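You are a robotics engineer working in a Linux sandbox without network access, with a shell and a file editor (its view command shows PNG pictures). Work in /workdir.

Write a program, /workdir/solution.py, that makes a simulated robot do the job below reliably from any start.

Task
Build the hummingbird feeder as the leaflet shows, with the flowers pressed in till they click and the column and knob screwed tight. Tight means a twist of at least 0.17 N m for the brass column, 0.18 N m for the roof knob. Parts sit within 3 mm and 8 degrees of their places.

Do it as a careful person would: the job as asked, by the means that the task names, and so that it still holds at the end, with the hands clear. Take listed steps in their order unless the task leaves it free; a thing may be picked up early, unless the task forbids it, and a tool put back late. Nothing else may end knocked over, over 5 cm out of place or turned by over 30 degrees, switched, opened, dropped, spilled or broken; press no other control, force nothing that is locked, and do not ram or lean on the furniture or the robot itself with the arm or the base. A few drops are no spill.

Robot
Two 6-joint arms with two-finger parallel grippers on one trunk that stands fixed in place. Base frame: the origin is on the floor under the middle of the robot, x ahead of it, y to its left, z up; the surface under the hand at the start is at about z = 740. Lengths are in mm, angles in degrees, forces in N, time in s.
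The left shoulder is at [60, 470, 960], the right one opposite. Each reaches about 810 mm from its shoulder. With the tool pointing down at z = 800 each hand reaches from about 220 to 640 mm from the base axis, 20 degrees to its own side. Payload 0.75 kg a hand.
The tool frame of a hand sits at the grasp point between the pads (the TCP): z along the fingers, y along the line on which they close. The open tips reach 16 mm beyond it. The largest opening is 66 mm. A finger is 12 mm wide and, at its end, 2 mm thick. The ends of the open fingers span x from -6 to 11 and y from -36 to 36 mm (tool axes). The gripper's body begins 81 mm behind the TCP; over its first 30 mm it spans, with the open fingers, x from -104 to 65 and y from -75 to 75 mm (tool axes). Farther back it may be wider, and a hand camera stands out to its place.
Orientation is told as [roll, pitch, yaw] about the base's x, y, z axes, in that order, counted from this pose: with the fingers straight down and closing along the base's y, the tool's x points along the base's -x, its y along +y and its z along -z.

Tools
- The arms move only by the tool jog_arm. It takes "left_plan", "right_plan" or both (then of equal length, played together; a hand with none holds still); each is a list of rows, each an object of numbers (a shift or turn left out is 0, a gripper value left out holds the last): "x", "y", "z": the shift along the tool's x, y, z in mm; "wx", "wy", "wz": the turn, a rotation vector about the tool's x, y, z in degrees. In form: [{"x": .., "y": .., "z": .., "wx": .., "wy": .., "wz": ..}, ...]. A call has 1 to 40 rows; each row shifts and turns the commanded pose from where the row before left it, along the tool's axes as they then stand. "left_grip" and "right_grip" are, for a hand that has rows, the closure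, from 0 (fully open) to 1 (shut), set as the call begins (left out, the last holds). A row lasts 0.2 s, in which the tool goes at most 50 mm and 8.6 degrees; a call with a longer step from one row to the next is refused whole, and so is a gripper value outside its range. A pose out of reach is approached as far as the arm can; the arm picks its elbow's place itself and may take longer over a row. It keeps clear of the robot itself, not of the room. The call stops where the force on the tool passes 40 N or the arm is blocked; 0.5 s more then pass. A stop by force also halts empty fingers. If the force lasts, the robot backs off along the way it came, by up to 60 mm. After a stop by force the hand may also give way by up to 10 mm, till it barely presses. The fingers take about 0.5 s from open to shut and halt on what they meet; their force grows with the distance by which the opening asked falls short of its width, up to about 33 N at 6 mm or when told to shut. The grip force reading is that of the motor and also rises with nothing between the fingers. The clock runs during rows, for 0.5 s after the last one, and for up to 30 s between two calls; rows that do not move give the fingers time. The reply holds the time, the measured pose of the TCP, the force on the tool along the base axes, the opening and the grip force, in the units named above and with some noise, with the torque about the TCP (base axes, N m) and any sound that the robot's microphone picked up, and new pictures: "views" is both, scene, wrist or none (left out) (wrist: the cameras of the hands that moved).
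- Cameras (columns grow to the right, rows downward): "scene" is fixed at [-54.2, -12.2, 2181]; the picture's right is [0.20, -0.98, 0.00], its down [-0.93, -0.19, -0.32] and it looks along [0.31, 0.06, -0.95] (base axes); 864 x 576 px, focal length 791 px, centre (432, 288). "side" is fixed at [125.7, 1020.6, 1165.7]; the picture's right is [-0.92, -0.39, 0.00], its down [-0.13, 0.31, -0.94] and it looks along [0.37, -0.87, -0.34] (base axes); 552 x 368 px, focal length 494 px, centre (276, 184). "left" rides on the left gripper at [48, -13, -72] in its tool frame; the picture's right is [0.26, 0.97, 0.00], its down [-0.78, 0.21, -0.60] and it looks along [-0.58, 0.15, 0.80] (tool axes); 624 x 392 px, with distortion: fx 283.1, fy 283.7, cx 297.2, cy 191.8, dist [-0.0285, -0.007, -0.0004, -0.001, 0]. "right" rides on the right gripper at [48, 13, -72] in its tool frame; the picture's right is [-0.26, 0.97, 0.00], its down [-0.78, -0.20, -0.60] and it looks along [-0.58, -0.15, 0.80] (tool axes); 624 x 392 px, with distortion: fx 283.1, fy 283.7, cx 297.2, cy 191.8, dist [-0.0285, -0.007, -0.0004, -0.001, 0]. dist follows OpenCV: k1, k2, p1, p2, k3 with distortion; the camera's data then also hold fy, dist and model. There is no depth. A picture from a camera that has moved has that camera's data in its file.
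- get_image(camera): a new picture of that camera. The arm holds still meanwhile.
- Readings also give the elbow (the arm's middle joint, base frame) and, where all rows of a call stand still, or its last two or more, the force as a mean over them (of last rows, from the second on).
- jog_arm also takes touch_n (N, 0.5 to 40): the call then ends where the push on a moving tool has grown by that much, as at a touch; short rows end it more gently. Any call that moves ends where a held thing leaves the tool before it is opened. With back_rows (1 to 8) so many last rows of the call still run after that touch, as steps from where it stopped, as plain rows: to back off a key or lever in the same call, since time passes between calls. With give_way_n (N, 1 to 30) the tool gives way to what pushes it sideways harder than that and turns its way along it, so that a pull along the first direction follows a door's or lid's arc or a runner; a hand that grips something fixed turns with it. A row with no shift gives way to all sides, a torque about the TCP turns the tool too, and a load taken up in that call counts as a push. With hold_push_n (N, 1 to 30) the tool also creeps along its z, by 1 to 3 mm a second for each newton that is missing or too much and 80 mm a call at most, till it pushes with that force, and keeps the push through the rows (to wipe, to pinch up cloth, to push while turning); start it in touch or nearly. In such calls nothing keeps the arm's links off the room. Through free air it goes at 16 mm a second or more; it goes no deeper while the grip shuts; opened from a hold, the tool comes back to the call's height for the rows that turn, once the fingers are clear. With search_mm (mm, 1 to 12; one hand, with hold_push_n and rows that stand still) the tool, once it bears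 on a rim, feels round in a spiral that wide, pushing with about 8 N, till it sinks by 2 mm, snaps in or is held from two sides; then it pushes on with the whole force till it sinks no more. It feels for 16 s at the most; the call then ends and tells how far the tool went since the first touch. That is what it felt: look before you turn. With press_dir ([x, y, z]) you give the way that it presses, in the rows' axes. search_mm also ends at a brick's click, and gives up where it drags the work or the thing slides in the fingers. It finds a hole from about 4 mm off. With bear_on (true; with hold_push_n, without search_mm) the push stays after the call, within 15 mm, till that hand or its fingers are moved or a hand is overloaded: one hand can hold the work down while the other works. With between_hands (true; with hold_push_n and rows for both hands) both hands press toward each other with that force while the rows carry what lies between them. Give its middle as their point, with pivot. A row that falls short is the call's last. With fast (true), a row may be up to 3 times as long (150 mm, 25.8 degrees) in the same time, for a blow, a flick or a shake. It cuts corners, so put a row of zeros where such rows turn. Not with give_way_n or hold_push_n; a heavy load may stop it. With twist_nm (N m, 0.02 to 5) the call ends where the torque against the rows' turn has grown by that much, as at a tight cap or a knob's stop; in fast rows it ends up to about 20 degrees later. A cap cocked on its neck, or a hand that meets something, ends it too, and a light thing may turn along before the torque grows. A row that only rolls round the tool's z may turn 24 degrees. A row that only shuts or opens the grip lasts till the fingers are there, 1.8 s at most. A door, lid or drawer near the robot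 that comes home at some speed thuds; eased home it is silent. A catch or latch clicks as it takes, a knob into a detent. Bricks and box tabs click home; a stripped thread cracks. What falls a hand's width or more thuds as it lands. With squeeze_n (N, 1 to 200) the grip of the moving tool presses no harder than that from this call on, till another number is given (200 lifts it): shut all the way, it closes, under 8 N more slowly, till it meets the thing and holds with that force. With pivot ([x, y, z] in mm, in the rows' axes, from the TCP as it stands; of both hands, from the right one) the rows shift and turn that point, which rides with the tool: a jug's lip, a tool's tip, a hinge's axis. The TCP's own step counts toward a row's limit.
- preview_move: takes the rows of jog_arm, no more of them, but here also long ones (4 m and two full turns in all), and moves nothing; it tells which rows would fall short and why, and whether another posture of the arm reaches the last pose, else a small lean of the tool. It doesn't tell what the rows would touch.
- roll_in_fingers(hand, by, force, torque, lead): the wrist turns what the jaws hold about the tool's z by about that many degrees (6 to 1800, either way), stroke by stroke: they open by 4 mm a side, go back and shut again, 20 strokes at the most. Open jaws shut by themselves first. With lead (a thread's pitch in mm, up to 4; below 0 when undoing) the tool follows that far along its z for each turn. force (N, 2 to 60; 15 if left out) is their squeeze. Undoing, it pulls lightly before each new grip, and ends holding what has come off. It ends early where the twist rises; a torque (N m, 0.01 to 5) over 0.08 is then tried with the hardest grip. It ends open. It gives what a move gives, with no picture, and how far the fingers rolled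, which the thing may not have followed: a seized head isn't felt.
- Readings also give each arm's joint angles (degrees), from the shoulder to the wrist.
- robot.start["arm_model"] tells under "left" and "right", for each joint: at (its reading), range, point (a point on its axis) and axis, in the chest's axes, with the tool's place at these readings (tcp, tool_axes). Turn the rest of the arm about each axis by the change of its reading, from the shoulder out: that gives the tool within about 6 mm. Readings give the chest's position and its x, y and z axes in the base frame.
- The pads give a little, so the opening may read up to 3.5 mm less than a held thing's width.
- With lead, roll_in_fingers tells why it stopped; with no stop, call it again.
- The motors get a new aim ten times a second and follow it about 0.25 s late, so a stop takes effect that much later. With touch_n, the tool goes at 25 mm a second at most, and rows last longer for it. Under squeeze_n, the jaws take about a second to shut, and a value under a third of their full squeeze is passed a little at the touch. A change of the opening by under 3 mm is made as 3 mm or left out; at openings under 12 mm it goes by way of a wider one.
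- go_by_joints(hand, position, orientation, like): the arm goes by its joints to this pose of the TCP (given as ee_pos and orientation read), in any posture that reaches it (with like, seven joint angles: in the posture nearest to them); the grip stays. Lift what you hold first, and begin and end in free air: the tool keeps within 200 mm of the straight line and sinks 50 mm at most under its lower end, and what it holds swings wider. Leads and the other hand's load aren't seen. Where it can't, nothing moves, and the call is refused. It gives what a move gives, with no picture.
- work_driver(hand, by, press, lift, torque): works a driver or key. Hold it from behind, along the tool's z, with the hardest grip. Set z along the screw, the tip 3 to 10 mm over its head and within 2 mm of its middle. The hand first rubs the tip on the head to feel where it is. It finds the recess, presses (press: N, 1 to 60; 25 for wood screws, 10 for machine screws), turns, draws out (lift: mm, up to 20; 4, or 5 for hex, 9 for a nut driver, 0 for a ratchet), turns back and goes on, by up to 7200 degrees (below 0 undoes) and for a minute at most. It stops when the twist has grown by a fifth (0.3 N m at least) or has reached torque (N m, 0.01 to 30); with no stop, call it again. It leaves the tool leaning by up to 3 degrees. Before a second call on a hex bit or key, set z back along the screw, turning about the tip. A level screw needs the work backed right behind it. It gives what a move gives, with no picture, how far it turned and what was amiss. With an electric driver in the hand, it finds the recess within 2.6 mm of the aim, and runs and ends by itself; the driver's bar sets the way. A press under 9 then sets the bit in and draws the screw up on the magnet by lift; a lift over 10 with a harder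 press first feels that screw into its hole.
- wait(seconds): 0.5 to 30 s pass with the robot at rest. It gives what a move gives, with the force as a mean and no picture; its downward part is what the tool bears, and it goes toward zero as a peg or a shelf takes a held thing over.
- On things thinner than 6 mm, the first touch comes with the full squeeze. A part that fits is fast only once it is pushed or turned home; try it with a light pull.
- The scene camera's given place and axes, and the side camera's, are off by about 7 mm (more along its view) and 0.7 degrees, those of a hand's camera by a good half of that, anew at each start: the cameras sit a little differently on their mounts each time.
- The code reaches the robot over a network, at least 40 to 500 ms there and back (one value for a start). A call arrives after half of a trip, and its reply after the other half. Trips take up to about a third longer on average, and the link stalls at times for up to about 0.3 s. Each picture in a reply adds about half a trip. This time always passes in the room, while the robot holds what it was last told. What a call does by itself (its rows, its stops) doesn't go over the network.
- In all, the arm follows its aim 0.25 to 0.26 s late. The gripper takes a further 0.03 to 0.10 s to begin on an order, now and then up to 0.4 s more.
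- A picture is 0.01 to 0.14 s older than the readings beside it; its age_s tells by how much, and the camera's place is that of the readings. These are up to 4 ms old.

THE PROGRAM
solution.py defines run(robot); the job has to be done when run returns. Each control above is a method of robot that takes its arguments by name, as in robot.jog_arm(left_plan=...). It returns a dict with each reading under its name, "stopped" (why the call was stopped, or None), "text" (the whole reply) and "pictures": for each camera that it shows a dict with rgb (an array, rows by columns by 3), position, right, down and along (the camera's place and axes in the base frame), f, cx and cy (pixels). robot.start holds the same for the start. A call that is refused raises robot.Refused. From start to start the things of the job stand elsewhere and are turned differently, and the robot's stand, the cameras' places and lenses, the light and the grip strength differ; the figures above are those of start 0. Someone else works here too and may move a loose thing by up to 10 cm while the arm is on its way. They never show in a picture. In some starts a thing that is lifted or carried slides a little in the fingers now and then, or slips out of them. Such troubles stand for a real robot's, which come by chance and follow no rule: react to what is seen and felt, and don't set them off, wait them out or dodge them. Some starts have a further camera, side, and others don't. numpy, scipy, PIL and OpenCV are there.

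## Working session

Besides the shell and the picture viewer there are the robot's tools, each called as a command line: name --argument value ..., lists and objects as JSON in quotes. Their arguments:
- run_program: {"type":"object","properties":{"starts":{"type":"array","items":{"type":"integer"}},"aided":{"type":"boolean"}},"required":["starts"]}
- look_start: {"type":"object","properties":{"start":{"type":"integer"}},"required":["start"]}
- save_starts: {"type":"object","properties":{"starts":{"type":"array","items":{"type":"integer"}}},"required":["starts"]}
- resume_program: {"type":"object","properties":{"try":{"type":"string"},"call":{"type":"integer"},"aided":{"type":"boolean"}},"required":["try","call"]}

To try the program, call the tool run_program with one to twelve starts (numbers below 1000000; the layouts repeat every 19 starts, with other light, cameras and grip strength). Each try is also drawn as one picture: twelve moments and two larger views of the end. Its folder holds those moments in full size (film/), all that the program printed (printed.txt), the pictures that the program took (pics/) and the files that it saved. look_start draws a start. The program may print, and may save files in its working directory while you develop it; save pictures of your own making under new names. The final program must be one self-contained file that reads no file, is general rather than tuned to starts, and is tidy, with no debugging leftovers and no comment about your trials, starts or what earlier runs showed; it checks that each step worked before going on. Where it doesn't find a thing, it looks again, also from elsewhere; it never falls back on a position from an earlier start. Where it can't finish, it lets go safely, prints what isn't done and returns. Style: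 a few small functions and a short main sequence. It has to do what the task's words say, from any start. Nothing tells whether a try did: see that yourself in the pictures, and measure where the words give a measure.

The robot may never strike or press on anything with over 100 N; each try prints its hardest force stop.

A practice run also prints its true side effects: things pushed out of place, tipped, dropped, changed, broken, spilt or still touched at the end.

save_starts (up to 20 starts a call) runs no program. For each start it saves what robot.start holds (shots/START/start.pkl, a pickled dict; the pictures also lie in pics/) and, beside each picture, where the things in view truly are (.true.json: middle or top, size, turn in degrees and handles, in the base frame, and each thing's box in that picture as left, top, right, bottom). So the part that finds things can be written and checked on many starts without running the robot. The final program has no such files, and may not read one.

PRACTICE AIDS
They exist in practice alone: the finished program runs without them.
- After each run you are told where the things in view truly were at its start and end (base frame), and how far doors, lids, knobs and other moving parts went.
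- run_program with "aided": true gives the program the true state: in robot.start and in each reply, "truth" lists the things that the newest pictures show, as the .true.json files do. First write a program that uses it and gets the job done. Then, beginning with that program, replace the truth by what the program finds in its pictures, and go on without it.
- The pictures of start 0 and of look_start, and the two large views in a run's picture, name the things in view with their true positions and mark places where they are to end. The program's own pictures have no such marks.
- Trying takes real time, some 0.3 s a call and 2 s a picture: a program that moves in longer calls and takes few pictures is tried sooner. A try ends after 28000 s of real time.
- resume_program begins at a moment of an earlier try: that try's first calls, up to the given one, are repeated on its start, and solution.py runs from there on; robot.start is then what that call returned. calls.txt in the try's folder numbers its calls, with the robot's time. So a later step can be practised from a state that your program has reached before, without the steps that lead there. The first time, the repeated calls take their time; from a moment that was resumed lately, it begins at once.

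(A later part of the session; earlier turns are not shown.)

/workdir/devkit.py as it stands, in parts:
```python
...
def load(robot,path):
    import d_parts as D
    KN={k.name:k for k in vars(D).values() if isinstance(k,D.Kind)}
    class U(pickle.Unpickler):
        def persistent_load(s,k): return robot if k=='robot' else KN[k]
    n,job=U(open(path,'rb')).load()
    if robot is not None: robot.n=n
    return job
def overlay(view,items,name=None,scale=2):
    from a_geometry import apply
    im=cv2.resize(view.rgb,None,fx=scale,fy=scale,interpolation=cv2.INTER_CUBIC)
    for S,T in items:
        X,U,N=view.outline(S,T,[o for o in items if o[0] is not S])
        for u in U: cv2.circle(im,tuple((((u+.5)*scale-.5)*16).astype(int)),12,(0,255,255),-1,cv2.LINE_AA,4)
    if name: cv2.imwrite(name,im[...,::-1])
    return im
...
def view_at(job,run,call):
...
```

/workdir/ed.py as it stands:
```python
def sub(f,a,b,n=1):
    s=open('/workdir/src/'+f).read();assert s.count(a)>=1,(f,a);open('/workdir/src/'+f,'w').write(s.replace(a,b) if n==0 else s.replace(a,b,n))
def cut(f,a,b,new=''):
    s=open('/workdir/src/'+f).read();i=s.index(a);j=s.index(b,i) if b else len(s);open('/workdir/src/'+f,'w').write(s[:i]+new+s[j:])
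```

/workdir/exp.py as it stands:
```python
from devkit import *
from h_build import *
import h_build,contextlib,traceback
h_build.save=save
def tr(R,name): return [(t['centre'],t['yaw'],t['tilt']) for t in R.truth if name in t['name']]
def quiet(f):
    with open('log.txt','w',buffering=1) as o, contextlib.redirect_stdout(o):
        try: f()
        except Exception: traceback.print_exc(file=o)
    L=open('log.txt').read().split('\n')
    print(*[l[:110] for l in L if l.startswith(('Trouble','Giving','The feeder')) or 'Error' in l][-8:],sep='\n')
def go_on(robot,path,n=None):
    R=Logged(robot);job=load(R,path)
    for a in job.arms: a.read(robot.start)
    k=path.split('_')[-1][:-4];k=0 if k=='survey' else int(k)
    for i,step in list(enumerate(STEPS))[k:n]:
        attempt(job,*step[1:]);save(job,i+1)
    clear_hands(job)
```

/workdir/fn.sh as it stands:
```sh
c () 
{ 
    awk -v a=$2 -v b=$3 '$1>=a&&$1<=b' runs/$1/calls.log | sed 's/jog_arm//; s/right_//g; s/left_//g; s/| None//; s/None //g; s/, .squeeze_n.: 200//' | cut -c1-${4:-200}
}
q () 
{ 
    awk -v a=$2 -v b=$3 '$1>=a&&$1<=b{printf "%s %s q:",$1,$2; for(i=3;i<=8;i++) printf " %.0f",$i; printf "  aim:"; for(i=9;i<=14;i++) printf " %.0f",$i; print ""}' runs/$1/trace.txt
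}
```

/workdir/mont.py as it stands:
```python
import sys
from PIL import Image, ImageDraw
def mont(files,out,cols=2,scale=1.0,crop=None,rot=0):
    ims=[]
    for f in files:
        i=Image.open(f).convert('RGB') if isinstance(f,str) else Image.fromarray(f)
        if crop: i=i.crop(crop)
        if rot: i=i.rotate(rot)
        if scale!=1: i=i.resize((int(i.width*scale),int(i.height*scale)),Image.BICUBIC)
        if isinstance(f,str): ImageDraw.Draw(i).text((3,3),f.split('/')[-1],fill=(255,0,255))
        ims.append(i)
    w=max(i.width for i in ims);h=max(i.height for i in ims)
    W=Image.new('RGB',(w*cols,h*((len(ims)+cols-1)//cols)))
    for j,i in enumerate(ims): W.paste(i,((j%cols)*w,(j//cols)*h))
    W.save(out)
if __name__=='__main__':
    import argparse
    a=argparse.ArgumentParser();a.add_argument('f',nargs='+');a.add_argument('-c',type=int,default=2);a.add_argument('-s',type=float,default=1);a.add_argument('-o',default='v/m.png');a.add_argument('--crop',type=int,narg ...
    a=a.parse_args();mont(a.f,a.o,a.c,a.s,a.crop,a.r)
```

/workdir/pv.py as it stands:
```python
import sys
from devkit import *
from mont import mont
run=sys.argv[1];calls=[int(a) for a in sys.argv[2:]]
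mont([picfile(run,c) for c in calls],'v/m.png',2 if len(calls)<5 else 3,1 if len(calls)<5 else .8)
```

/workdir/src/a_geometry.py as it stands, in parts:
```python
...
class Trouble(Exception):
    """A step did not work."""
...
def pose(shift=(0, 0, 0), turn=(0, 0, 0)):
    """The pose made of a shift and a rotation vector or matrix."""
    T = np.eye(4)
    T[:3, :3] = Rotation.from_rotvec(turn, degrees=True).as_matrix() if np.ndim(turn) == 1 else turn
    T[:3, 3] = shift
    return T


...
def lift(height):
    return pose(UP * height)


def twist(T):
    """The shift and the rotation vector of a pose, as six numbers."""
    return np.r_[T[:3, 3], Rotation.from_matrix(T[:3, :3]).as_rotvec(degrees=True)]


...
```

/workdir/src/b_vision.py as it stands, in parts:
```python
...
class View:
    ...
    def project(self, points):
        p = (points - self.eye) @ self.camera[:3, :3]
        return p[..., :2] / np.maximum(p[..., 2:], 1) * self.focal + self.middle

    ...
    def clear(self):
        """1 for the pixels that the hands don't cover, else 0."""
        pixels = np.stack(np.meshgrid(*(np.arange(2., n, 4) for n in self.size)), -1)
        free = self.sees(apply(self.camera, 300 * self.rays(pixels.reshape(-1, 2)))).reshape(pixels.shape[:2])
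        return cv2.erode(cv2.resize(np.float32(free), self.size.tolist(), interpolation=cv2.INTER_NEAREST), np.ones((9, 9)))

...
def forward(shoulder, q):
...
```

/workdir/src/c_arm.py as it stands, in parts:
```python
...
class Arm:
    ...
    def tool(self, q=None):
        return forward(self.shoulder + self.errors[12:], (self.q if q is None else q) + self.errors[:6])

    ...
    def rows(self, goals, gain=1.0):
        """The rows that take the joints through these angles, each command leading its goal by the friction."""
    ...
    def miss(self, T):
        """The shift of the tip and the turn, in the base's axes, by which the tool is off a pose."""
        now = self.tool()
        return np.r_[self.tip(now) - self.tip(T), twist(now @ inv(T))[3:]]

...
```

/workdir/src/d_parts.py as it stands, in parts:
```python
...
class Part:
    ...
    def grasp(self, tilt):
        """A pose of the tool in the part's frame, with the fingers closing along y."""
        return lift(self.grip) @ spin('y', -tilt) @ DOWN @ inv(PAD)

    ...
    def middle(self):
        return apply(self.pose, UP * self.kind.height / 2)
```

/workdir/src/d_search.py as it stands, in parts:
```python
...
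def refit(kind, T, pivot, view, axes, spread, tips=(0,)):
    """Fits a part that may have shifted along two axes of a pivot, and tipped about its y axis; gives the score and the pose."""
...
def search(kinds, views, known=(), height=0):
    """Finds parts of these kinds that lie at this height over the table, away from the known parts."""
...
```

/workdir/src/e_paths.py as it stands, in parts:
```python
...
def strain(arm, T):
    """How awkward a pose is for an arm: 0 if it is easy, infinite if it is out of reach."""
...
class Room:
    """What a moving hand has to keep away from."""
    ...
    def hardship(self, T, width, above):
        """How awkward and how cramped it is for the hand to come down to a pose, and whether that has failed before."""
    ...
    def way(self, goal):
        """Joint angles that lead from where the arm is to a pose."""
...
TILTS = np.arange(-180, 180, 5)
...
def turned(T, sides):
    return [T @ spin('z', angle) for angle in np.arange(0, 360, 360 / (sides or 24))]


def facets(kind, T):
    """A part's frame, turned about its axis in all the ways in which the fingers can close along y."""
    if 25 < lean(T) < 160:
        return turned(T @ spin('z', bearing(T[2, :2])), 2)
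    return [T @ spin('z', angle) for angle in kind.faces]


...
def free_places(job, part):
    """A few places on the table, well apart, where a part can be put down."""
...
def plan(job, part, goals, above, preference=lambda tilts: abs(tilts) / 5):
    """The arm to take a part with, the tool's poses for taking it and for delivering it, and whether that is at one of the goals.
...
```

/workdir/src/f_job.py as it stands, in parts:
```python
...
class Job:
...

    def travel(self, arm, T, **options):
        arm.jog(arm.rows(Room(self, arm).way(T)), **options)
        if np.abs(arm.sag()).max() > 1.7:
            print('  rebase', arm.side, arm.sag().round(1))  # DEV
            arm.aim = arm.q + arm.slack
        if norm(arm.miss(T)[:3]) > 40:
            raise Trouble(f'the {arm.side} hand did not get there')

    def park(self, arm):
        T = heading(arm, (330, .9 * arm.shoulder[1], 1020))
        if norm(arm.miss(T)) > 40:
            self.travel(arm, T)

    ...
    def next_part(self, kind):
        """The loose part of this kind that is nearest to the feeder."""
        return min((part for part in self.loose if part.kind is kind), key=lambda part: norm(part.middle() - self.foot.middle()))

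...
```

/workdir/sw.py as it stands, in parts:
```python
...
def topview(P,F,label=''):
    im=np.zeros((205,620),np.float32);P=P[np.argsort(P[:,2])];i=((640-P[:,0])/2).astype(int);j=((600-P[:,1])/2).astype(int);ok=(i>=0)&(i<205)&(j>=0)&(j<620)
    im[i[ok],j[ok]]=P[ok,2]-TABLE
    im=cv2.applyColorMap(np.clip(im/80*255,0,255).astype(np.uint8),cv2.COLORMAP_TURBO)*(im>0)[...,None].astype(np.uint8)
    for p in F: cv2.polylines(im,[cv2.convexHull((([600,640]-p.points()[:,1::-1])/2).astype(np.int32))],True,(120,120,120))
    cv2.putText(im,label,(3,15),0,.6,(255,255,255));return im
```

```bash
cd /workdir && . ./fn.sh; c 043_start8 342 351 200; awk '$1>=342&&$1<=351{printf "%s %s q:",$1,$2; for(i=3;i<=8;i++) printf " %.1f",$i; printf "  aim-q:"; for(i=9;i<=14;i++) printf " %.1f",$i-$(i-6); print ""}' runs/043_start8/trace.txt;  awk '$1>=244&&$1<=249{printf "%s %s q:",$1,$2; for(i=3;i<=8;i++) printf " %.1f",$i; printf "  aim-q:"; for(i=9;i<=14;i++) printf " %.1f",$i-$(i-6); print ""}' runs/042_start7/trace.txt; grep -h "0.0 mm and" runs/0*/calls.log | cut -c1-120 | head -20
```

```text
342 691.4  {'plan': 3} | [418.8, 78.4, 897.9] [1.7, -31.0, 59.3] [9.5, 13.2, 26.6] [0.22, -0.18, -0.03] 26.3 33.1  
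343 692.8  {'plan': 3} | [418.7, 78.1, 897.9] [1.6, -30.9, 59.4] [13.0, 17.2, 26.1] [-0.04, -0.01, -0.01] 26.3 33.1  
344 694.2  {'plan': 3} | [418.7, 78.0, 897.6] [1.6, -30.9, 59.3] [13.2, 16.9, 29.2] [0.36, -0.24, 0.0] 26.3 33.0  heard: snap
345 695.7  {'plan': 3} | [418.4, 78.1, 897.9] [1.6, -30.8, 59.4] [3.4, 4.3, 3.7] [0.21, -0.19, -0.04] 26.3 33.0  
346 697.6  {'plan': 1, 'grip': 0.43484848484848493} | [418.6, 78.6, 898.4] [1.5, -30.9, 59.5] [-0.1, -0.9, 0.7] [0.05, 0.04, 0.01] 37.4 0.0  right hand out of reach, approached as far as the arm can: 
347 699.2  {'plan': 4} | [398.1, 53.4, 912.9] [1.8, -30.6, 59.3] [4.8, 7.6, -1.5] [0.18, -0.07, -0.05] 37.4 0.1  
348 701.3  {'plan': 1, 'grip': 0.0} | [397.9, 53.0, 912.4] [1.8, -30.6, 59.3] [2.0, 3.1, 1.3] [-0.14, 0.14, 0.01] 65.9 0.0  
349 708.4  {'plan': 24} | [343.8, 412.4, 1021.6] [-2.2, -3.9, -9.1] [-0.9, -0.1, -3.6] [0.03, -0.13, -0.03] 65.9 0.0  
350 712.9  {'plan': 25, 'grip': 0.0} | [387.4, -218.8, 994.4] [4.2, 38.2, 24.6] [-7.1, -2.8, -1.0] [0.09, -0.17, -0.03] 65.9 0.1  right hand out of reach, approached as far as the arm can: row 18 (row
351 714.0  {'plan': 1, 'grip': 0.0} | [344.4, 412.4, 1023.1] [-2.2, -4.1, -9.1] [0.3, -1.1, -1.9] [0.03, -0.12, 0.0] 65.9 0.0  
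342 0 q: 55.7 46.3 54.3 4.7 48.7 -6.2  aim-q: 0.1 3.8 1.8 0.0 2.4 -0.3
343 0 q: 55.7 46.3 54.3 4.6 48.8 -6.2  aim-q: 0.1 4.3 2.1 0.1 2.4 -0.2
344 0 q: 55.8 46.3 54.3 4.6 48.7 -6.1  aim-q: 0.1 4.8 2.3 0.2 2.6 -0.4
345 0 q: 55.8 46.3 54.2 4.6 48.9 -6.1  aim-q: 0.1 0.9 0.4 0.3 1.3 -0.3
346 0 q: 55.8 46.4 54.0 4.5 48.9 -6.2  aim-q: 0.1 0.8 0.5 0.3 1.3 -0.3
347 0 q: 56.0 37.9 66.6 4.9 45.1 -6.3  aim-q: -0.6 -0.6 -5.5 -0.2 5.0 -0.1
348 0 q: 56.0 37.9 66.8 4.9 45.0 -6.3  aim-q: -0.6 -0.5 -5.7 -0.3 5.1 -0.1
349 1 q: -10.0 -15.1 113.6 -2.2 77.6 -0.4  aim-q: -0.9 -0.1 -0.8 0.8 0.4 -1.2
350 0 q: 33.0 37.9 53.8 11.5 125.1 13.3  aim-q: -2.1 16.3 4.6 -1.4 -12.4 -1.6
351 1 q: -10.0 -15.2 113.4 -2.2 77.7 -0.4  aim-q: -0.9 -0.0 -0.6 0.8 0.3 -1.2
244 0 q: 70.3 46.8 60.3 -23.5 40.5 35.4  aim-q: -0.1 1.1 0.4 0.9 0.4 -0.4
245 0 q: 70.4 47.8 61.7 -25.0 38.0 37.2  aim-q: -0.1 1.6 0.3 1.2 0.5 -0.5
246 0 q: 70.4 50.3 62.3 -26.4 35.5 39.4  aim-q: -0.3 1.5 0.3 1.6 0.5 -1.0
247 0 q: 70.4 50.4 62.1 -26.3 35.8 39.1  aim-q: -0.2 1.4 0.5 1.5 0.1 -0.8
248 0 q: 71.5 42.8 75.4 -31.6 31.1 46.0  aim-q: 0.2 -1.9 -4.8 4.3 5.3 -5.1
249 0 q: 71.6 42.7 75.4 -31.6 31.5 45.9  aim-q: 0.1 -1.8 -4.8 4.3 4.9 -5.0
71 182.8 jog_arm {'left_plan': 40} | [184.3, 314.8, 941.0] [2.7, 41.0, -35.5] [2.8, -2.4, -1.8] [-0.12, -0.09, 0.03] 65.
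126 268.4 jog_arm {'left_plan': 2, 'hold_push_n': 5, 'search_mm': 3, 'press_dir': [-0.4779227804442302, -0.0824475717276
226 593.0 jog_arm {'right_plan': 1, 'right_grip': 0.4696969696969697} | [513.7, 24.9, 914.8] [1.3, -35.2, 43.7] [-0.5, -
513 891.6 jog_arm {'right_plan': 35} | [525.4, -401.0, 1193.4] [33.8, -80.4, -26.3] [-3.7, -1.3, -0.7] [-0.05, -0.07, -0
247 508.9 jog_arm {'right_plan': 1, 'squeeze_n': 200, 'right_grip': 0.4257575757575758} | [328.9, 130.1, 831.2] [-2.6, -
542 938.2 jog_arm {'right_plan': 1, 'squeeze_n': 200, 'right_grip': 0.4303030303030303} | [367.9, 103.6, 830.9] [-1.1, -
346 697.6 jog_arm {'right_plan': 1, 'squeeze_n': 200, 'right_grip': 0.43484848484848493} | [418.6, 78.6, 898.4] [1.5, -3
355 718.3 jog_arm {'right_plan': 4} | [387.3, -219.7, 994.9] [4.2, 38.5, 24.5] [-7.8, -3.8, -1.6] [0.1, -0.17, -0.04] 65
```

```bash
cd /workdir && cat > t21.py <<'E'
from devkit import *
from h_build import *
import re
run,side,a,b=sys.argv[1],int(sys.argv[2]),int(sys.argv[3]),int(sys.argv[4])
D=np.loadtxt(f'runs/{run}/trace.txt');L={int(l.split()[0]):l for l in open(f'runs/{run}/calls.log')}
for r in D[(D[:,1]==side)&(D[:,0]>=a)&(D[:,0]<=b)]:
    l=L[int(r[0])];n=int(re.search(r"_plan': (\d+)",l)[1]);g=re.search(r"_grip': ([\d.]+)",l)
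    if n>=int(sys.argv[5]) or g or 'short' in l or 'stopped' in l:
        A,Q=forward(0*UP,r[8:14]),forward(0*UP,r[2:8])
        print(int(r[0]),n,g and g[1][:4] or '    ',(r[8:14]-r[2:8]).round(1),(A-Q)[:3,3].round(),twist(A@inv(Q))[3:].round(1),r[14:17].round(),'SHORT' if 'short' in l else '')
E
python t21.py 043_start4 1 100 440 7 | cut -c1-130
```

```text
103 1 1.0 [-0.3 -0.3  0.7  0.   0.2 -0.1] [-3.  2.  1.] [ 0.5  0.2 -0.2] [ 3. -3.  0.] 
105 40      [  0.2   3.9  13.2  -1.  -12.1  15.4] [  1.  -3. -98.] [-2.8 -0.9 -2.2] [-7.  3. -2.] 
121 9      [-0.4  2.1  1.5  1.9 -1.6  0.7] [ -3.   4. -29.] [ 2.8  0.6 -0.5] [ 2.  4. 26.] 
379 7      [ 0.2 -4.   1.4 -0.  -0.2 -1.1] [-4.  4. 25.] [-0.8 -1.7  1.1] [ 1.  0. -4.] 
385 13      [ 0.  -2.6  4.6 -0.4 -1.6  0.7] [-6.  6.  3.] [0.4 0.3 0.8] [ 1. -1.  1.] 
391 1 0.45 [ 0.3  1.4 -0.3  0.9 -0.2  0.5] [  0.   6. -15.] [ 1.1 -0.1 -0.3] [-3.  2.  0.] 
393 1 0.0 [ 0.5 -2.   0.1  0.1  0.2  0.4] [ 7.  1. 19.] [-1.1 -1.7  0.1] [ 7. -6. -4.] 
394 31      [-0.2  0.5 -0.4  0.8 -0.2 -0.6] [ 2.  0. -1.] [ 0.5 -0.   0.1] [ 2. -1.  1.] 
396 14      [-0.4  0.5 -0.4  0.9 -0.3 -0.7] [ 3.  1. -0.] [ 0.8 -0.3  0.2] [-5.  0. -3.] 
400 16      [-0.1  0.4 -0.7  0.1 -0.2 -0.1] [ 2. -3.  0.] [-0.3 -0.4 -0.1] [-4.  4. -1.] 
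402 18      [ 0.1  0.8  0.1  0.1 -0.4  0.2] [ 0.  1. -8.] [0.4 0.4 0. ] [0. 0. 1.] 
404 29      [ 0.1  0.9 -0.1 -0.3 -0.5  0.2] [-0. -1. -8.] [ 0.4  0.5 -0.2] [-0. -1.  2.] 
406 25      [-0.4 -0.3  0.2  0.5  0.  -0.3] [-1. -0.  0.] [ 0.5 -0.1 -0.2] [ 3. -2.  1.] 
414 26 0.0 [ 0.   0.  -0.8 -0.   0.1  0. ] [ 3. -2.  4.] [-0.4 -0.6 -0.1] [-5.  4.  1.] 
416 2 0.46 [-0.1  0.7 -1.1 -0.1 -0.4 -0.2] [ 3. -3. -2.] [-0.2 -0.5  0.4] [-8.  6.  2.] 
423 1 0.31 [ 0.3 -1.9  0.2 -0.1 -0.2  0.4] [ 7. -1. 18.] [-1.2 -1.7  0.2] [ 2. -3. -3.] 
424 7      [ 0.1 -2.2 -0.3 -0.   0.   0.3] [ 6. -3. 24.] [-1.6 -2.2 -0.1] [-1. -0. -3.] 
425 1 0.0 [ 0.1 -2.1 -0.3 -0.1  0.   0.2] [ 6. -3. 23.] [-1.5 -2.   0. ] [ 1. -0. -2.] 
429 31      [-0.1  0.4 -0.1  0.4 -0.2 -0.2] [ 1.  0. -1.] [ 0.3 -0.   0. ] [ 4. -1.  1.] 
431 14      [-0.5  0.5 -0.6  0.8  0.1 -0.7] [ 3. -0.  1.] [ 0.8 -0.1  0.1] [-4.  1. -3.] 
435 16      [-0.2  0.1 -0.4  0.1 -0.5 -0.2] [ 1. -4.  2.] [-0.6 -0.6  0. ] [-4.  5. -1.] 
437 18      [-0.2  0.3  0.6  0.  -0.8 -0.3] [-1. -0. -6.] [0.3 0.3 0.5] [ 1. -1.  2.] 
439 29      [-0.1  0.6  0.4 -0.1 -0.5  0.1] [-2.  1. -8.] [ 0.6  0.4 -0.4] [-0. -0.  2.] 
```

```bash
cd /workdir && python - <<'E'
from ed import *
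cut('f_job.py',"    def travel(self, arm, T, **options):","    def park(",'''    def travel(self, arm, T, **options):
        for _ in range(3):
            if np.abs(arm.sag()).max() > 1.7:
                print('  rebase', arm.side, arm.sag().round(1))  # DEV
                arm.aim = arm.q + arm.slack
            arm.jog(arm.rows(Room(self, arm).way(T)), **options)
            if norm(arm.miss(T)[:3]) < 25:
                return
            print('  travel miss', arm.miss(T).round())  # DEV
        raise Trouble(f'the {arm.side} hand did not get there')

''')
E
cat > t22.py <<'E'
from devkit import *
from h_build import *
job=load(None,sys.argv[1])
part=job.next_part(COLUMN);print(part.pose,job.foot.pose[:3,3],job.wall)
goals=[lift(8)@job.foot.pose@s for s in turned(lift(160),0)]
for arm in job.arms:
    room=Room(job,arm,but=part)
    for name,frames,above in (('here',facets(COLUMN,part.pose),40),('there',goals,38)):
        t=np.array([[room.hardship(F@part.grasp(tilt),part.width+9,above) for F in frames] for tilt in TILTS]).min(1)
        s=np.array([[strain(arm,F@part.grasp(tilt)) for F in frames] for tilt in TILTS]).min(1)
        print(arm.side,name,{int(a):(round(b),round(c)) for a,b,c in zip(TILTS,t,s) if b<1e9})
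E
python t22.py runs/043_start8/state_10.pkl; grep -A6 "checkpoint 10" runs/043_start8/log.txt
```

```text
[[  -0.09    0.46   -0.88  387.4 ]
 [   0.27   -0.84   -0.47 -287.52]
 [  -0.96   -0.28   -0.05  752.66]
 [   0.      0.      0.      1.  ]] [382.09  59.79 739.51] 632.0928883920888
left here {}
left there {-70: (3, 2), -65: (2, 2), -60: (2, 2), -55: (2, 1), -50: (2, 1), -45: (1, 1), -40: (2, 1), -35: (2, 2), -30: (2, 2), -25: (2, 1), -20: (3, 1), -15: (3, 1), -10: (3, 1), -5: (3, 0), 0: (1, 0), 5: (0, 0), 10: (0, 0), 15: (0, 0), 20: (0, 0), 25: (0, 0), 30: (0, 0), 35: (0, 0), 40: (1, 1), 45: (3, 3), 50: (5, 5), 55: (6, 6), 60: (6, 6), 65: (7, 7), 70: (8, 8)}
right here {-155: (702, 0), -150: (459, 0), -145: (252, 0), -140: (174, 0), -135: (82, 0), -130: (9, 0), -125: (0, 0), -120: (0, 0), -115: (0, 0), -110: (0, 0), -105: (0, 0), -100: (0, 0), -95: (0, 0), -90: (4, 4), -85: (11, 11), -80: (19, 19)}
right there {-70: (5, 4), -65: (5, 4), -60: (4, 4), -55: (4, 4), -50: (5, 4), -45: (5, 4), -40: (5, 5), -35: (7, 6), -30: (8, 7), -25: (11, 9), -20: (21, 13), 20: (16, 5), 25: (3, 0), 30: (0, 0), 35: (0, 0), 40: (0, 0), 45: (0, 0), 50: (1, 1), 55: (4, 4), 60: (5, 5), 65: (6, 6), 70: (7, 7)}
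== checkpoint 10 call 501 t 1024
Trouble: no way to grasp the column
TROUBLE at call 501
  found feeder [381.19  60.58 739.93] -0.0 0.65
  track [ 0.56 -1.76 -1.47  0.1  -0.12 -1.15] other [-0.14  1.69  1.78] hold  top [ 0.2  0.4 -0.3 -2.4] [0.62 0.6  0.   0.78 0.45 0.79]
Trouble: no way to grasp the column
TROUBLE at call 513
```

```bash
cd /workdir && cat >> t22.py <<'E'
print([p[:2,3] for p in free_places(job,part)],job.edge,job.site)
import time;t=time.time()
try: plan(job,part,goals,38)
except Trouble as e: print(e)
print(time.time()-t)
from sw import topview
cv2.imwrite('v/m.png',cv2.resize(topview(job.clutter,job.loose+job.built),None,fx=2,fy=2,interpolation=0))
E
python t22.py runs/043_start8/state_10.pkl | tail -3
```

```text
[array([513.59, 190.  ]), array([543.59, -30.  ]), array([433.59, 240.  ]), array([553.59, 120.  ]), array([513.59, 270.  ]), array([403.59, 320.  ]), array([483.59, 350.  ])] 316.835921124902 [381.84  60.  ]
no way to grasp the column
4.54913854598999
```

View /workdir/v/m.png

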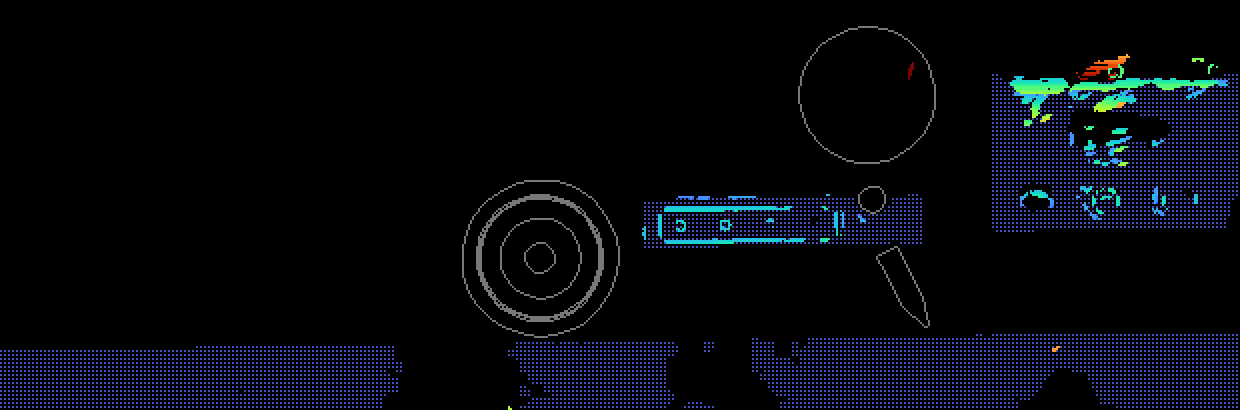

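```bash
cd /workdir && grep -n -A3 "plan ant moat" runs/04[23]*/log.txt | grep -E "plan|hold" | cut -c1-130 | head -30; awk '$1>=119&&$1<=134&&/get_image/{print $1,$4,$5}' runs/043_start4/calls.log;  grep -n -E "checkpoint 1 |plan ant" runs/043_start4/log.txt | head -3; grep -n get_image runs/043_start4/calls.log | awk '$1>90' | cut -d: -f2 | awk '$1>85&&$1<175{printf "%s %s; ",$1,$5}'
```

```text
runs/042_start1/log.txt:26:  plan ant moat left tilt 45 final [364.  65. 766.] cost 24 here 9
runs/042_start1/log.txt-29-  hold [-2.1  -0.08  1.67 -0.05 -0.39 -0.05] 0.44 24.8
runs/042_start16/log.txt:4:  plan ant moat left tilt 0 final [343. 260. 740.] cost 0 here 0
runs/042_start16/log.txt-7-  hold [-0.26  0.18 -0.11  0.25  0.06  0.05] 0.67 24.8
runs/042_start16/log.txt:20:  plan ant moat left tilt 45 final [393.  80. 766.] cost 28 here 13
runs/042_start16/log.txt-23-  hold [-0.14  0.5   0.47 -0.28  0.28 -0.2 ] 0.58 24.8
runs/042_start3/log.txt:14:  plan ant moat left tilt 45 final [390.  77. 766.] cost 26 here 11
runs/042_start3/log.txt-17-  hold [-0.67  0.24  1.72  0.17  0.37  0.15] 0.62 24.8
runs/042_start6/log.txt:42:  plan ant moat left tilt 35 final [333.  42. 767.] cost 45 here 8
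runs/042_start6/log.txt-45-  hold [ 0.52 -0.84 -0.07  0.26  0.3  -0.23] 0.57 25.2
runs/042_start7/log.txt:31:  plan ant moat left tilt 40 final [392.  79. 766.] cost 32 here 9
runs/042_start7/log.txt-34-  hold [-1.81  0.39  3.82 -0.05  0.42  0.37] 0.49 25.0
runs/042_start7/log.txt:44:  plan ant moat left tilt 45 final [336. 125. 766.] cost 21 here 4
runs/042_start7/log.txt-47-  hold [-0.32  0.7   1.07  0.17 -0.88  0.29] 0.48 25.0
runs/043_start4/log.txt:27:  plan ant moat left tilt 45 final [365. 107. 766.] cost 25 here 9
runs/043_start4/log.txt-30-  hold [-3.15 -0.23  3.25 -0.    0.35  0.03] 0.41 25.1
runs/043_start4/log.txt:76:  plan ant moat left tilt 45 final [365. 105. 765.] cost 21 here 5
runs/043_start4/log.txt:83:  plan ant moat left tilt 45 final [365. 105. 765.] cost 46 here 30
runs/043_start4/log.txt-86-  hold [-1.68 -0.23  4.68 -0.11  0.7   0.03] 0.42 25.1
runs/043_start6/log.txt:31:  plan ant moat left tilt 45 final [332.  31. 766.] cost 28 here 13
runs/043_start7/log.txt:31:  plan ant moat left tilt 40 final [391.  78. 766.] cost 32 here 9
runs/043_start7/log.txt-34-  hold [-0.4   0.27  2.17 -0.33 -0.07  0.22] 0.52 25.0
runs/043_start8/log.txt:26:  plan ant moat left tilt 40 final [382.  61. 766.] cost 36 here 14
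runs/043_start8/log.txt-29-  hold [ 1.38  0.47  1.51  0.05 -6.42  0.34] 0.38 24.8
124 {'camera': 'left'}
126 {'camera': 'right'}
128 {'camera': 'right'}
26:== checkpoint 1 call 94 t 219
27:  plan ant moat left tilt 45 final [365. 107. 766.] cost 25 here 9
76:  plan ant moat left tilt 45 final [365. 105. 765.] cost 21 here 5
92 ; 94 ; 97 ; 
```

```bash
cd /workdir && cat > t23.py <<'E'
from devkit import *
from h_build import *
import g_steps
run='043_start4'
job=load(None,f'runs/{run}/state_1.pkl')
part=job.next_part(MOAT)
arm,T,end,_=plan(job,part,[lift(8)@job.foot.pose@s for s in turned(lift(18),4)],162)
v0=view_at(job,run,97)
s,P=refit(MOAT,part.pose,pose(part.middle()),v0,(0,1),[4,4,.7,.5,.5,5]);print(s)
hold=inv(T)@part.pose
v=view_at(job,run,124);pad=arm.tool()@PAD
s,H=refit(MOAT,arm.tool()@hold,pad,v,(0,2),[2,.3,2,.5,3,.5],tips=range(-32,33,8));print(s,twist(inv(pad)@H@inv(hold)@PAD))
ims=[overlay(v0,[(MOAT.solids,P)],scale=2)[:500,200:1000],overlay(v,[(MOAT.solids,H)],scale=2)[:500,200:1000]]
for c in (126,128):
    w=view_at(job,run,c);u=w.project(H[:3,3][None])[0]
    ims.append(cv2.getRectSubPix(overlay(w,[(MOAT.solids,H),(FOOT.solids,job.foot.pose)],scale=4),(800,500),tuple(u*4)))
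cv2.imwrite('v/m.png',np.vstack([np.hstack(ims[:2]),np.hstack(ims[2:])])[...,::-1])
E
python t23.py; . ./fn.sh; c 043_start4 97 124 150
```

```text
  plan ant moat left tilt 45 final [365. 107. 766.] cost 25 here 9
0.6955134519044136
0.440241749332155 [-3.83 -0.44  2.18 -0.2   0.42  0.12]
97 233.1 get_image {'camera': 'left'}  | taken
98 234.6  {'plan': 2, 'grip': 0.4696969696969697} | [347.3, 270.2, 789.5] [-1.8, -42.9, 64.7] [0.4, -1.4, 1.7] [0.09, 0.04, 0.07] 34.6 0.1  
99 235.5  {'plan': 1} | [346.5, 270.9, 788.3] [-1.5, -42.9, 64.6] [-1.1, 3.2, 2.5] [-0.12, -0.03, -0.11] 34.6 0.0  
100 236.6  {'plan': 2} | [350.5, 278.2, 781.9] [-1.4, -43.4, 64.4] [0.6, -1.6, 1.5] [0.09, 0.03, 0.06] 34.6 0.0  
101 237.9  {'plan': 3} | [354.7, 285.6, 771.1] [-1.3, -43.0, 64.4] [0.0, -2.5, 1.9] [0.11, 0.02, 0.08] 34.6 0.0  
102 238.8  {'plan': 1} | [354.4, 286.1, 771.3] [-1.3, -43.1, 64.5] [0.9, -3.0, -1.6] [-0.12, 0.03, 0.02] 34.6 0.1  
103 239.9  {'plan': 1, 'grip': 1.0} | [354.5, 286.2, 771.1] [-1.3, -43.2, 64.4] [3.2, -3.4, 0.3] [-0.06, -0.01, 0.05] 25.1 33.1  
104 241.0  {'plan': 2} | [354.0, 287.2, 811.0] [-0.2, -43.5, 63.4] [3.0, -3.8, -3.2] [-0.11, 0.0, -0.03] 25.1 33.4  
105 249.9  {'plan': 40} | [368.9, 108.9, 1058.2] [-4.2, -44.3, -128.3] [-6.7, 3.4, -2.5] [0.01, -0.04, 0.1] 25.1 33.0  
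106 251.8  {'plan': 6} | [371.6, 105.8, 968.6] [0.7, -45.9, -133.9] [0.9, -0.6, 2.6] [0.0, 0.12, -0.05] 25.1 33.6  
107 251.8 get_image {'camera': 'left'}  | taken
108 259.6  {'plan': 33} | [254.6, 79.9, 967.0] [3.1, -46.6, 15.0] [0.1, 1.9, 2.2] [-0.12, 0.01, -0.12] 66.1 0.2  
109 259.6 get_image {'camera': 'right'}  | taken
110 268.6  {'plan': 39} | [400.5, -0.4, 954.4] [1.3, -44.6, 103.4] [7.4, 7.1, -0.4] [-0.08, 0.07, 0.09] 66.1 0.1  
111 268.6 get_image {'camera': 'right'}  | taken
112 269.9  {'plan': 1} | [376.6, 108.7, 946.7] [-1.4, -45.9, -131.9] [-1.9, 1.6, 0.6] [-0.02, 0.13, -0.05] 25.1 33.5  
113 270.8  {'plan': 1} | [377.2, 109.2, 946.5] [-1.3, -45.9, -131.9] [-2.6, 1.0, -1.8] [0.0, -0.11, 0.04] 25.1 32.9  
114 271.7  {'plan': 1} | [377.4, 108.9, 947.4] [-1.3, -45.9, -131.9] [-0.6, -0.3, -2.8] [0.04, -0.1, 0.01] 25.1 33.3  
115 272.6  {'plan': 1} | [377.6, 108.7, 954.9] [-0.1, -45.7, -132.8] [2.7, -1.1, -2.9] [0.04, 0.01, -0.01] 25.1 32.9  
116 273.5  {'plan': 1} | [378.0, 108.6, 956.5] [0.7, -45.5, -132.9] [6.9, -2.7, -0.6] [0.05, 0.08, -0.07] 25.1 33.2  
117 274.4  {'plan': 1} | [377.9, 108.3, 954.0] [1.4, -45.5, -133.6] [1.0, -1.0, 1.4] [0.12, 0.09, -0.12] 25.1 33.1  
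118 275.3  {'plan': 1} | [377.5, 108.5, 953.8] [1.2, -45.5, -133.4] [-3.1, 1.0, 0.7] [-0.03, -0.1, 0.04] 25.1 32.9  
119 276.8  {'plan': 4} | [376.9, 109.0, 945.3] [-0.2, -45.8, -132.7] [-4.8, 3.2, 0.2] [-0.01, -0.1, 0.09] 25.1 32.8  
120 278.1  {'plan': 3} | [378.1, 107.2, 945.4] [1.1, -46.3, -133.7] [-0.3, 2.4, 10.7] [0.11, 0.25, -0.17] 25.1 33.0  
121 280.6  {'plan': 9} | [379.1, 106.4, 944.9] [2.3, -46.8, -133.5] [2.2, 4.0, 26.5] [0.21, 0.45, -0.21] 25.1 32.7  
122 281.9  {'plan': 3} | [378.9, 106.1, 945.1] [2.1, -46.6, -134.0] [-5.2, 2.7, 3.4] [-0.04, -0.01, 0.12] 25.1 32.9  
123 283.6  {'plan': 5} | [376.3, 111.0, 949.9] [-1.8, -45.2, -131.9] [-2.5, 1.9, -2.3] [-0.08, -0.09, 0.09] 25.1 32.6  
124 283.6 get_image {'camera': 'left'}  | taken
```

View /workdir/v/m.png

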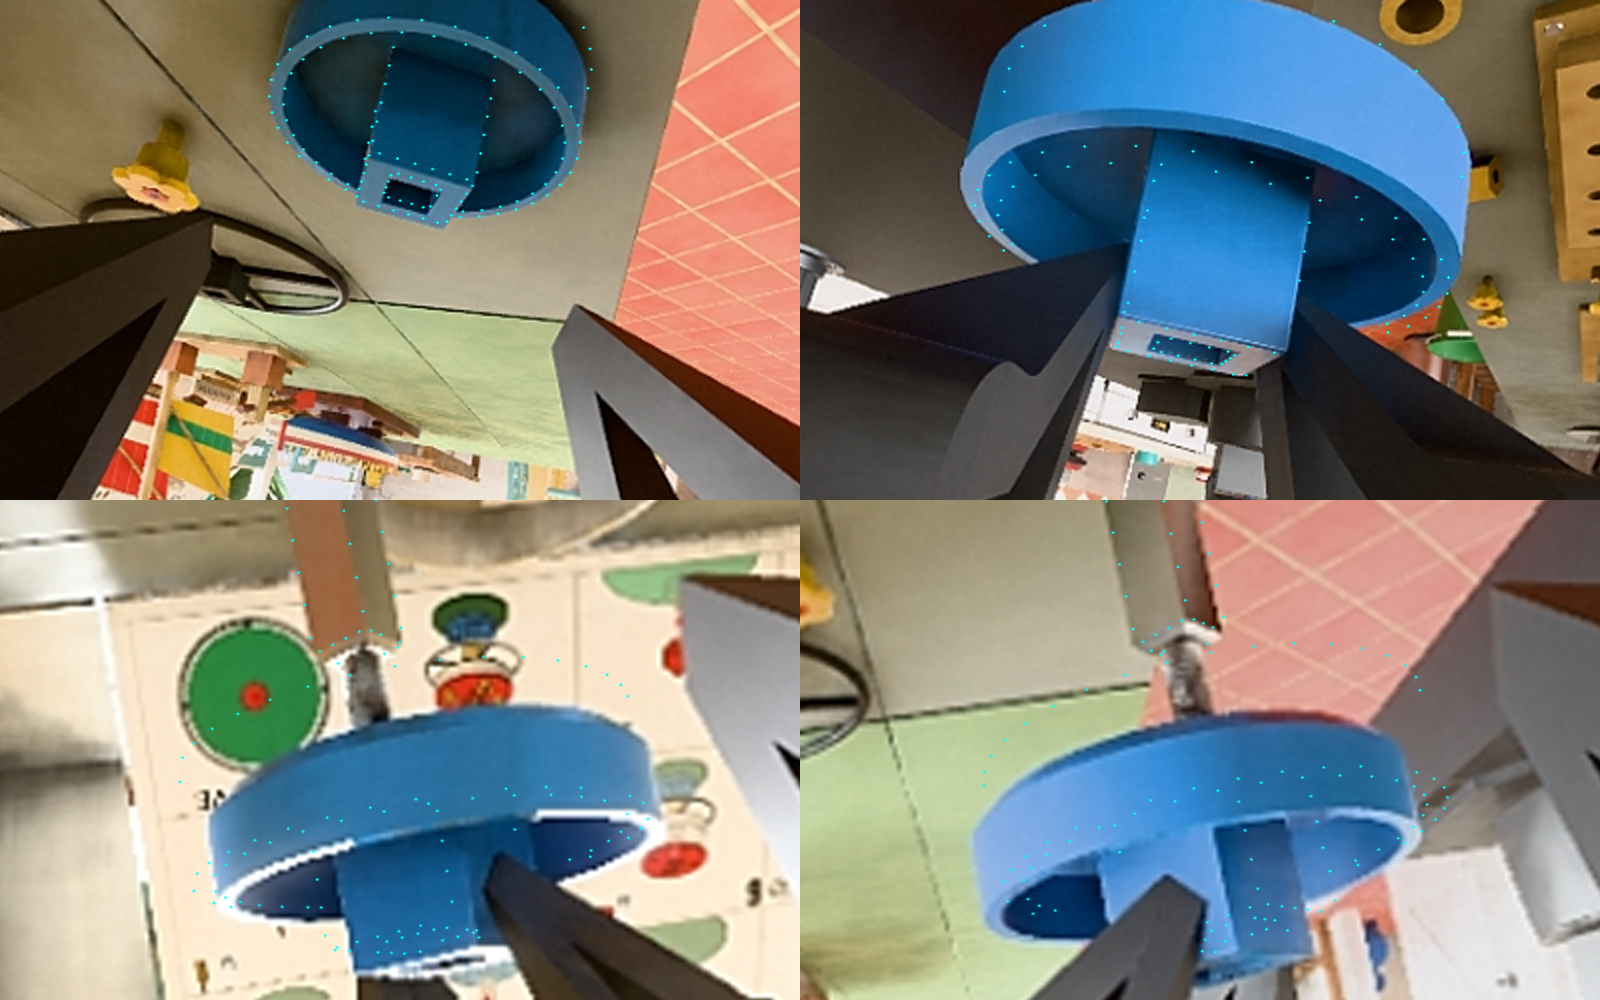

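```bash
cd /workdir && . ./fn.sh; sed -n 27,47p runs/043_start4/log.txt | cut -c1-200; q 043_start4 105 123; python pv.py 043_start4 107 109 111
```

```text
  plan ant moat left tilt 45 final [365. 107. 766.] cost 25 here 9
  seen [-0.73 -0.5  -0.3  -0.07  0.27 -0.84] 0.7 0.3
  gripped 25.1 [ 0.39 -0.2  -0.38]
  hold [-3.15 -0.23  3.25 -0.    0.35  0.03] 0.41 25.1
  track [ 0.69 -0.74  0.51 -0.14  0.13  0.2 ] other [-1.65 -0.08 -0.57] [-0.79 -0.44 -0.6 ] hold [-0.29  0.45 -0.24 -0.06 -0.55  0.09] top [0.  0.  0.4 0.3] [0.77 0.43]
   peck [-0.8  0.5 -3.5] [-4.8, 3.2, 0.2]
   peck [ 1.7 -3.5 14.2] [2.2, 4.0, 26.5]
  hold [-0.24 -0.11 -0.22  0.   -0.55 -0.25] 0.38 25.1
  track [ 0.61 -0.45 -0.83 -0.12  0.09  0.15] other [-2.37 -0.03  2.33] [-0.87  0.69  0.6 ] hold [ 0.55  0.2  -0.51  0.    0.47  0.11] top [-0.   0.  -0.6  0.2] [0.72 0.36]
   peck [-0.6 -0.3 -1. ] [-0.2 -1.2 -1.1] [-0.1 -1.3 -1.1] [5.0, 0.4, 14.3]
   peck [ 0.9 -0.7  1. ] [ 0.5 -1.1 -0.9] [ 0.5 -1.3 -0.9] [ 0.6 -1.3 -0.9] [1.5, -0.2, 9.4]
   peck [ 1.7 -1.1  0.5] [ 2.1 -1.2 -0.9] [ 2.1 -1.3 -1. ] [ 2.2 -1.3 -1. ] [-2.1, 2.3, 8.5]
   peck [-0.5 -0.3 -0.5] [-0.4 -0.4 -0.9] [-0.4 -0.5 -0.8] [-0.4 -0.5 -0.9] [1.2, 0.8, 10.4]
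   peck [ 0.5 -0.4  0.2] [ 0.3 -0.3 -1. ] [ 0.4 -0.2 -1. ] [ 0.1  0.  -1. ] [-1.2, 1.7, 8.7]
   peck [-0.4  0.4 -0.9] [-0.5  0.4 -0.9] [-0.5  0.2 -1. ] [-0.4  0.2 -1. ] [0.6, 1.5, 11.4]
   peck [ 1.  -0.2  0.2] [ 1.1 -0.2 -0.9] [ 1.1 -0.2 -0.9] [ 1.1 -0.2 -0.9] [2.5, -0.7, 9.3]
   peck [ 1.3 -0.5 -1. ] [ 1.6 -1.1 -1. ] [ 1.6 -1.2 -1.1] [ 1.7 -1.3 -0.9] [0.6, 0.7, 10.8]
   peck [ 1.2 -1.1 -0.9] [ 1.3 -1.2 -0.9] [ 1.3 -1.4 -0.9] [ 1.3 -1.4 -1. ] [1.1, 0.5, 9.5]
   peck [ 0.1  0.6 -0.1] [ 0.9  0.6 -0.9] [ 1.   0.6 -0.9] [ 0.9  0.6 -0.9] [-3.8, 2.0, 6.8]
  hold [-1.01 -0.25 -0.26 -0.09  0.32 -0.09] 0.4 25.1
  track [ 0.26 -0.19 -0.98 -0.09  0.05  0.09] other [-1.04 -0.13  1.94] [-1.09  1.23  1.19] hold [ 0.86  0.21 -0.7   0.2   1.51  0.16] top [-0.   0.  -0.7  0.1] [0.76 0.38]
105 1 q: -33 26 65 -44 98 95  aim: -33 29 78 -45 85 110
106 1 q: -32 29 78 -45 86 110  aim: -33 29 78 -45 85 110
108 0 q: 83 33 71 -48 62 86  aim: 83 34 72 -48 61 86
110 0 q: 42 33 72 46 61 -81  aim: 42 32 73 46 60 -81
112 1 q: -32 31 78 -45 85 111  aim: -32 32 78 -45 85 111
113 1 q: -32 31 78 -45 85 111  aim: -32 31 78 -45 85 111
114 1 q: -32 31 78 -45 85 111  aim: -32 30 78 -45 85 111
115 1 q: -32 30 78 -45 85 111  aim: -32 29 78 -45 85 110
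116 1 q: -32 30 78 -45 84 111  aim: -32 28 79 -45 84 111
117 1 q: -32 30 79 -45 84 112  aim: -32 30 79 -45 84 112
118 1 q: -32 30 79 -45 84 111  aim: -32 31 79 -45 84 111
119 1 q: -32 31 79 -45 84 112  aim: -32 31 79 -45 84 112
120 1 q: -32 31 79 -46 84 113  aim: -32 32 80 -45 82 113
121 1 q: -31 31 80 -47 82 113  aim: -32 33 82 -45 81 114
122 1 q: -32 31 80 -46 83 113  aim: -32 31 80 -45 82 113
123 1 q: -32 31 78 -44 85 110  aim: -32 30 78 -44 86 110
```

View /workdir/v/m.png

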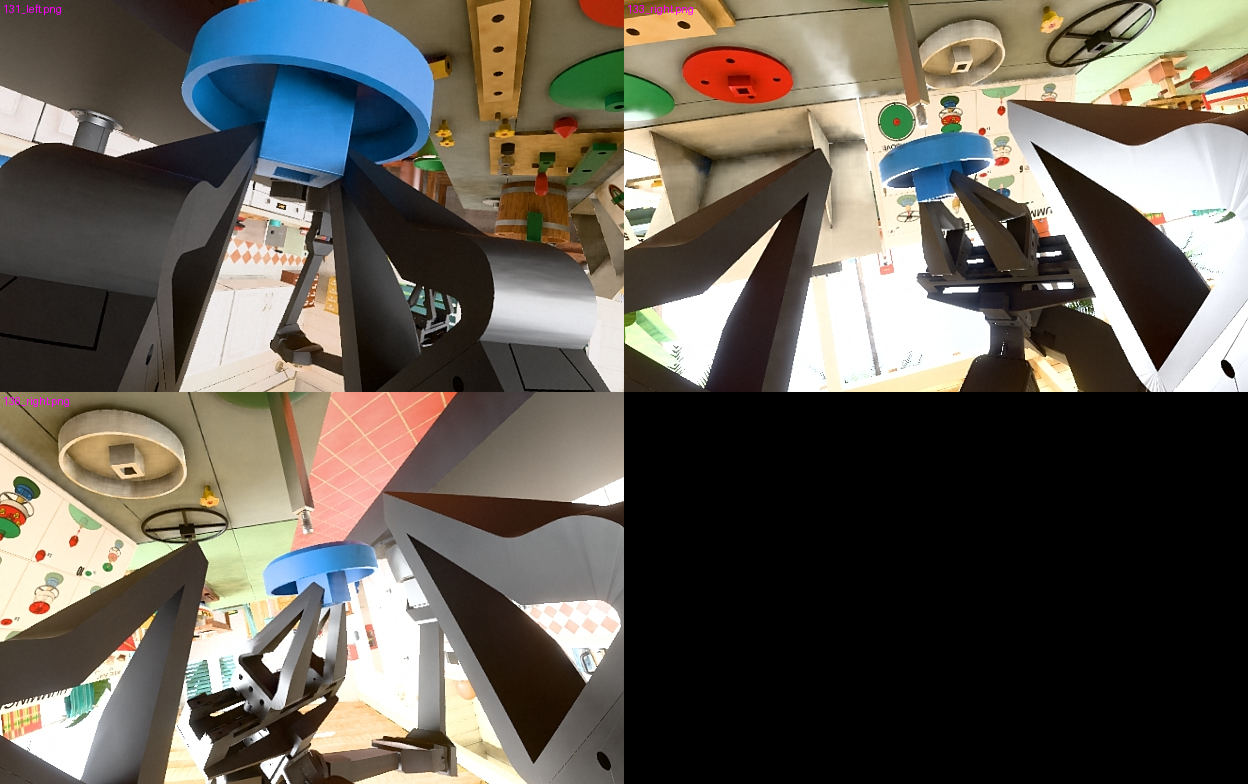

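```bash
cd /workdir && cat >> t23.py <<'E'
v=view_at(job,run,107);pad=arm.tool()@PAD;H0=arm.tool()@hold
ims=[overlay(v,[(MOAT.solids,H0)],scale=3)[:640,450:1400]]
for spread in ([2,.3,2,.5,3,.5],[6,1,6,2,8,2]):
  for st in itertools.product((-6,-3,0,3,6),(-6,-3,0,3),(-8,0,8)):
    s,H=fit(MOAT.solids,H0,pad,[v],spread,start=np.array([st[0],0,st[1],0,st[2],0.]))
    R=globals().setdefault('R',[]);R.append((s,twist(inv(pad)@H@inv(hold)@PAD).round(1),H))
  R.sort(key=first);print(*[(round(r[0],2),r[1]) for r in R[-4:]],sep='\n');best=R[-1][2];R.clear()
ims.append(overlay(v,[(MOAT.solids,best)],scale=3)[:640,450:1400])
cv2.imwrite('v/m.png',np.hstack(ims)[...,::-1])
E
python t23.py
```

```text
  plan ant moat left tilt 45 final [365. 107. 766.] cost 25 here 9
0.6955134519044136
0.440241749332155 [-3.83 -0.44  2.18 -0.2   0.42  0.12]
(np.float64(0.38), array([-2.1, -0.2,  2.2,  0.2, -5.5, -0.3]))
(np.float64(0.39), array([ 2.7, -0.3, -2.5,  0.2,  7.7, -0.2]))
(np.float64(0.42), array([-0.1,  0.1,  3.2, -0.7, -0.9,  0.4]))
(np.float64(0.43), array([-2.8, -0.4,  2.3, -0.1, -1. ,  0.1]))
(np.float64(0.39), array([-2.9, -1.2,  2.3,  0.6,  7. ,  1. ]))
(np.float64(0.4), array([ 3. , -0.8, -2.9,  1.9,  8. ,  1.9]))
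(np.float64(0.43), array([-0.1,  0.1,  3.2, -1.7, -1. , -0.3]))
(np.float64(0.45), array([-2.8, -0.6,  2.2, -0.4, -1. ,  0.5]))
```

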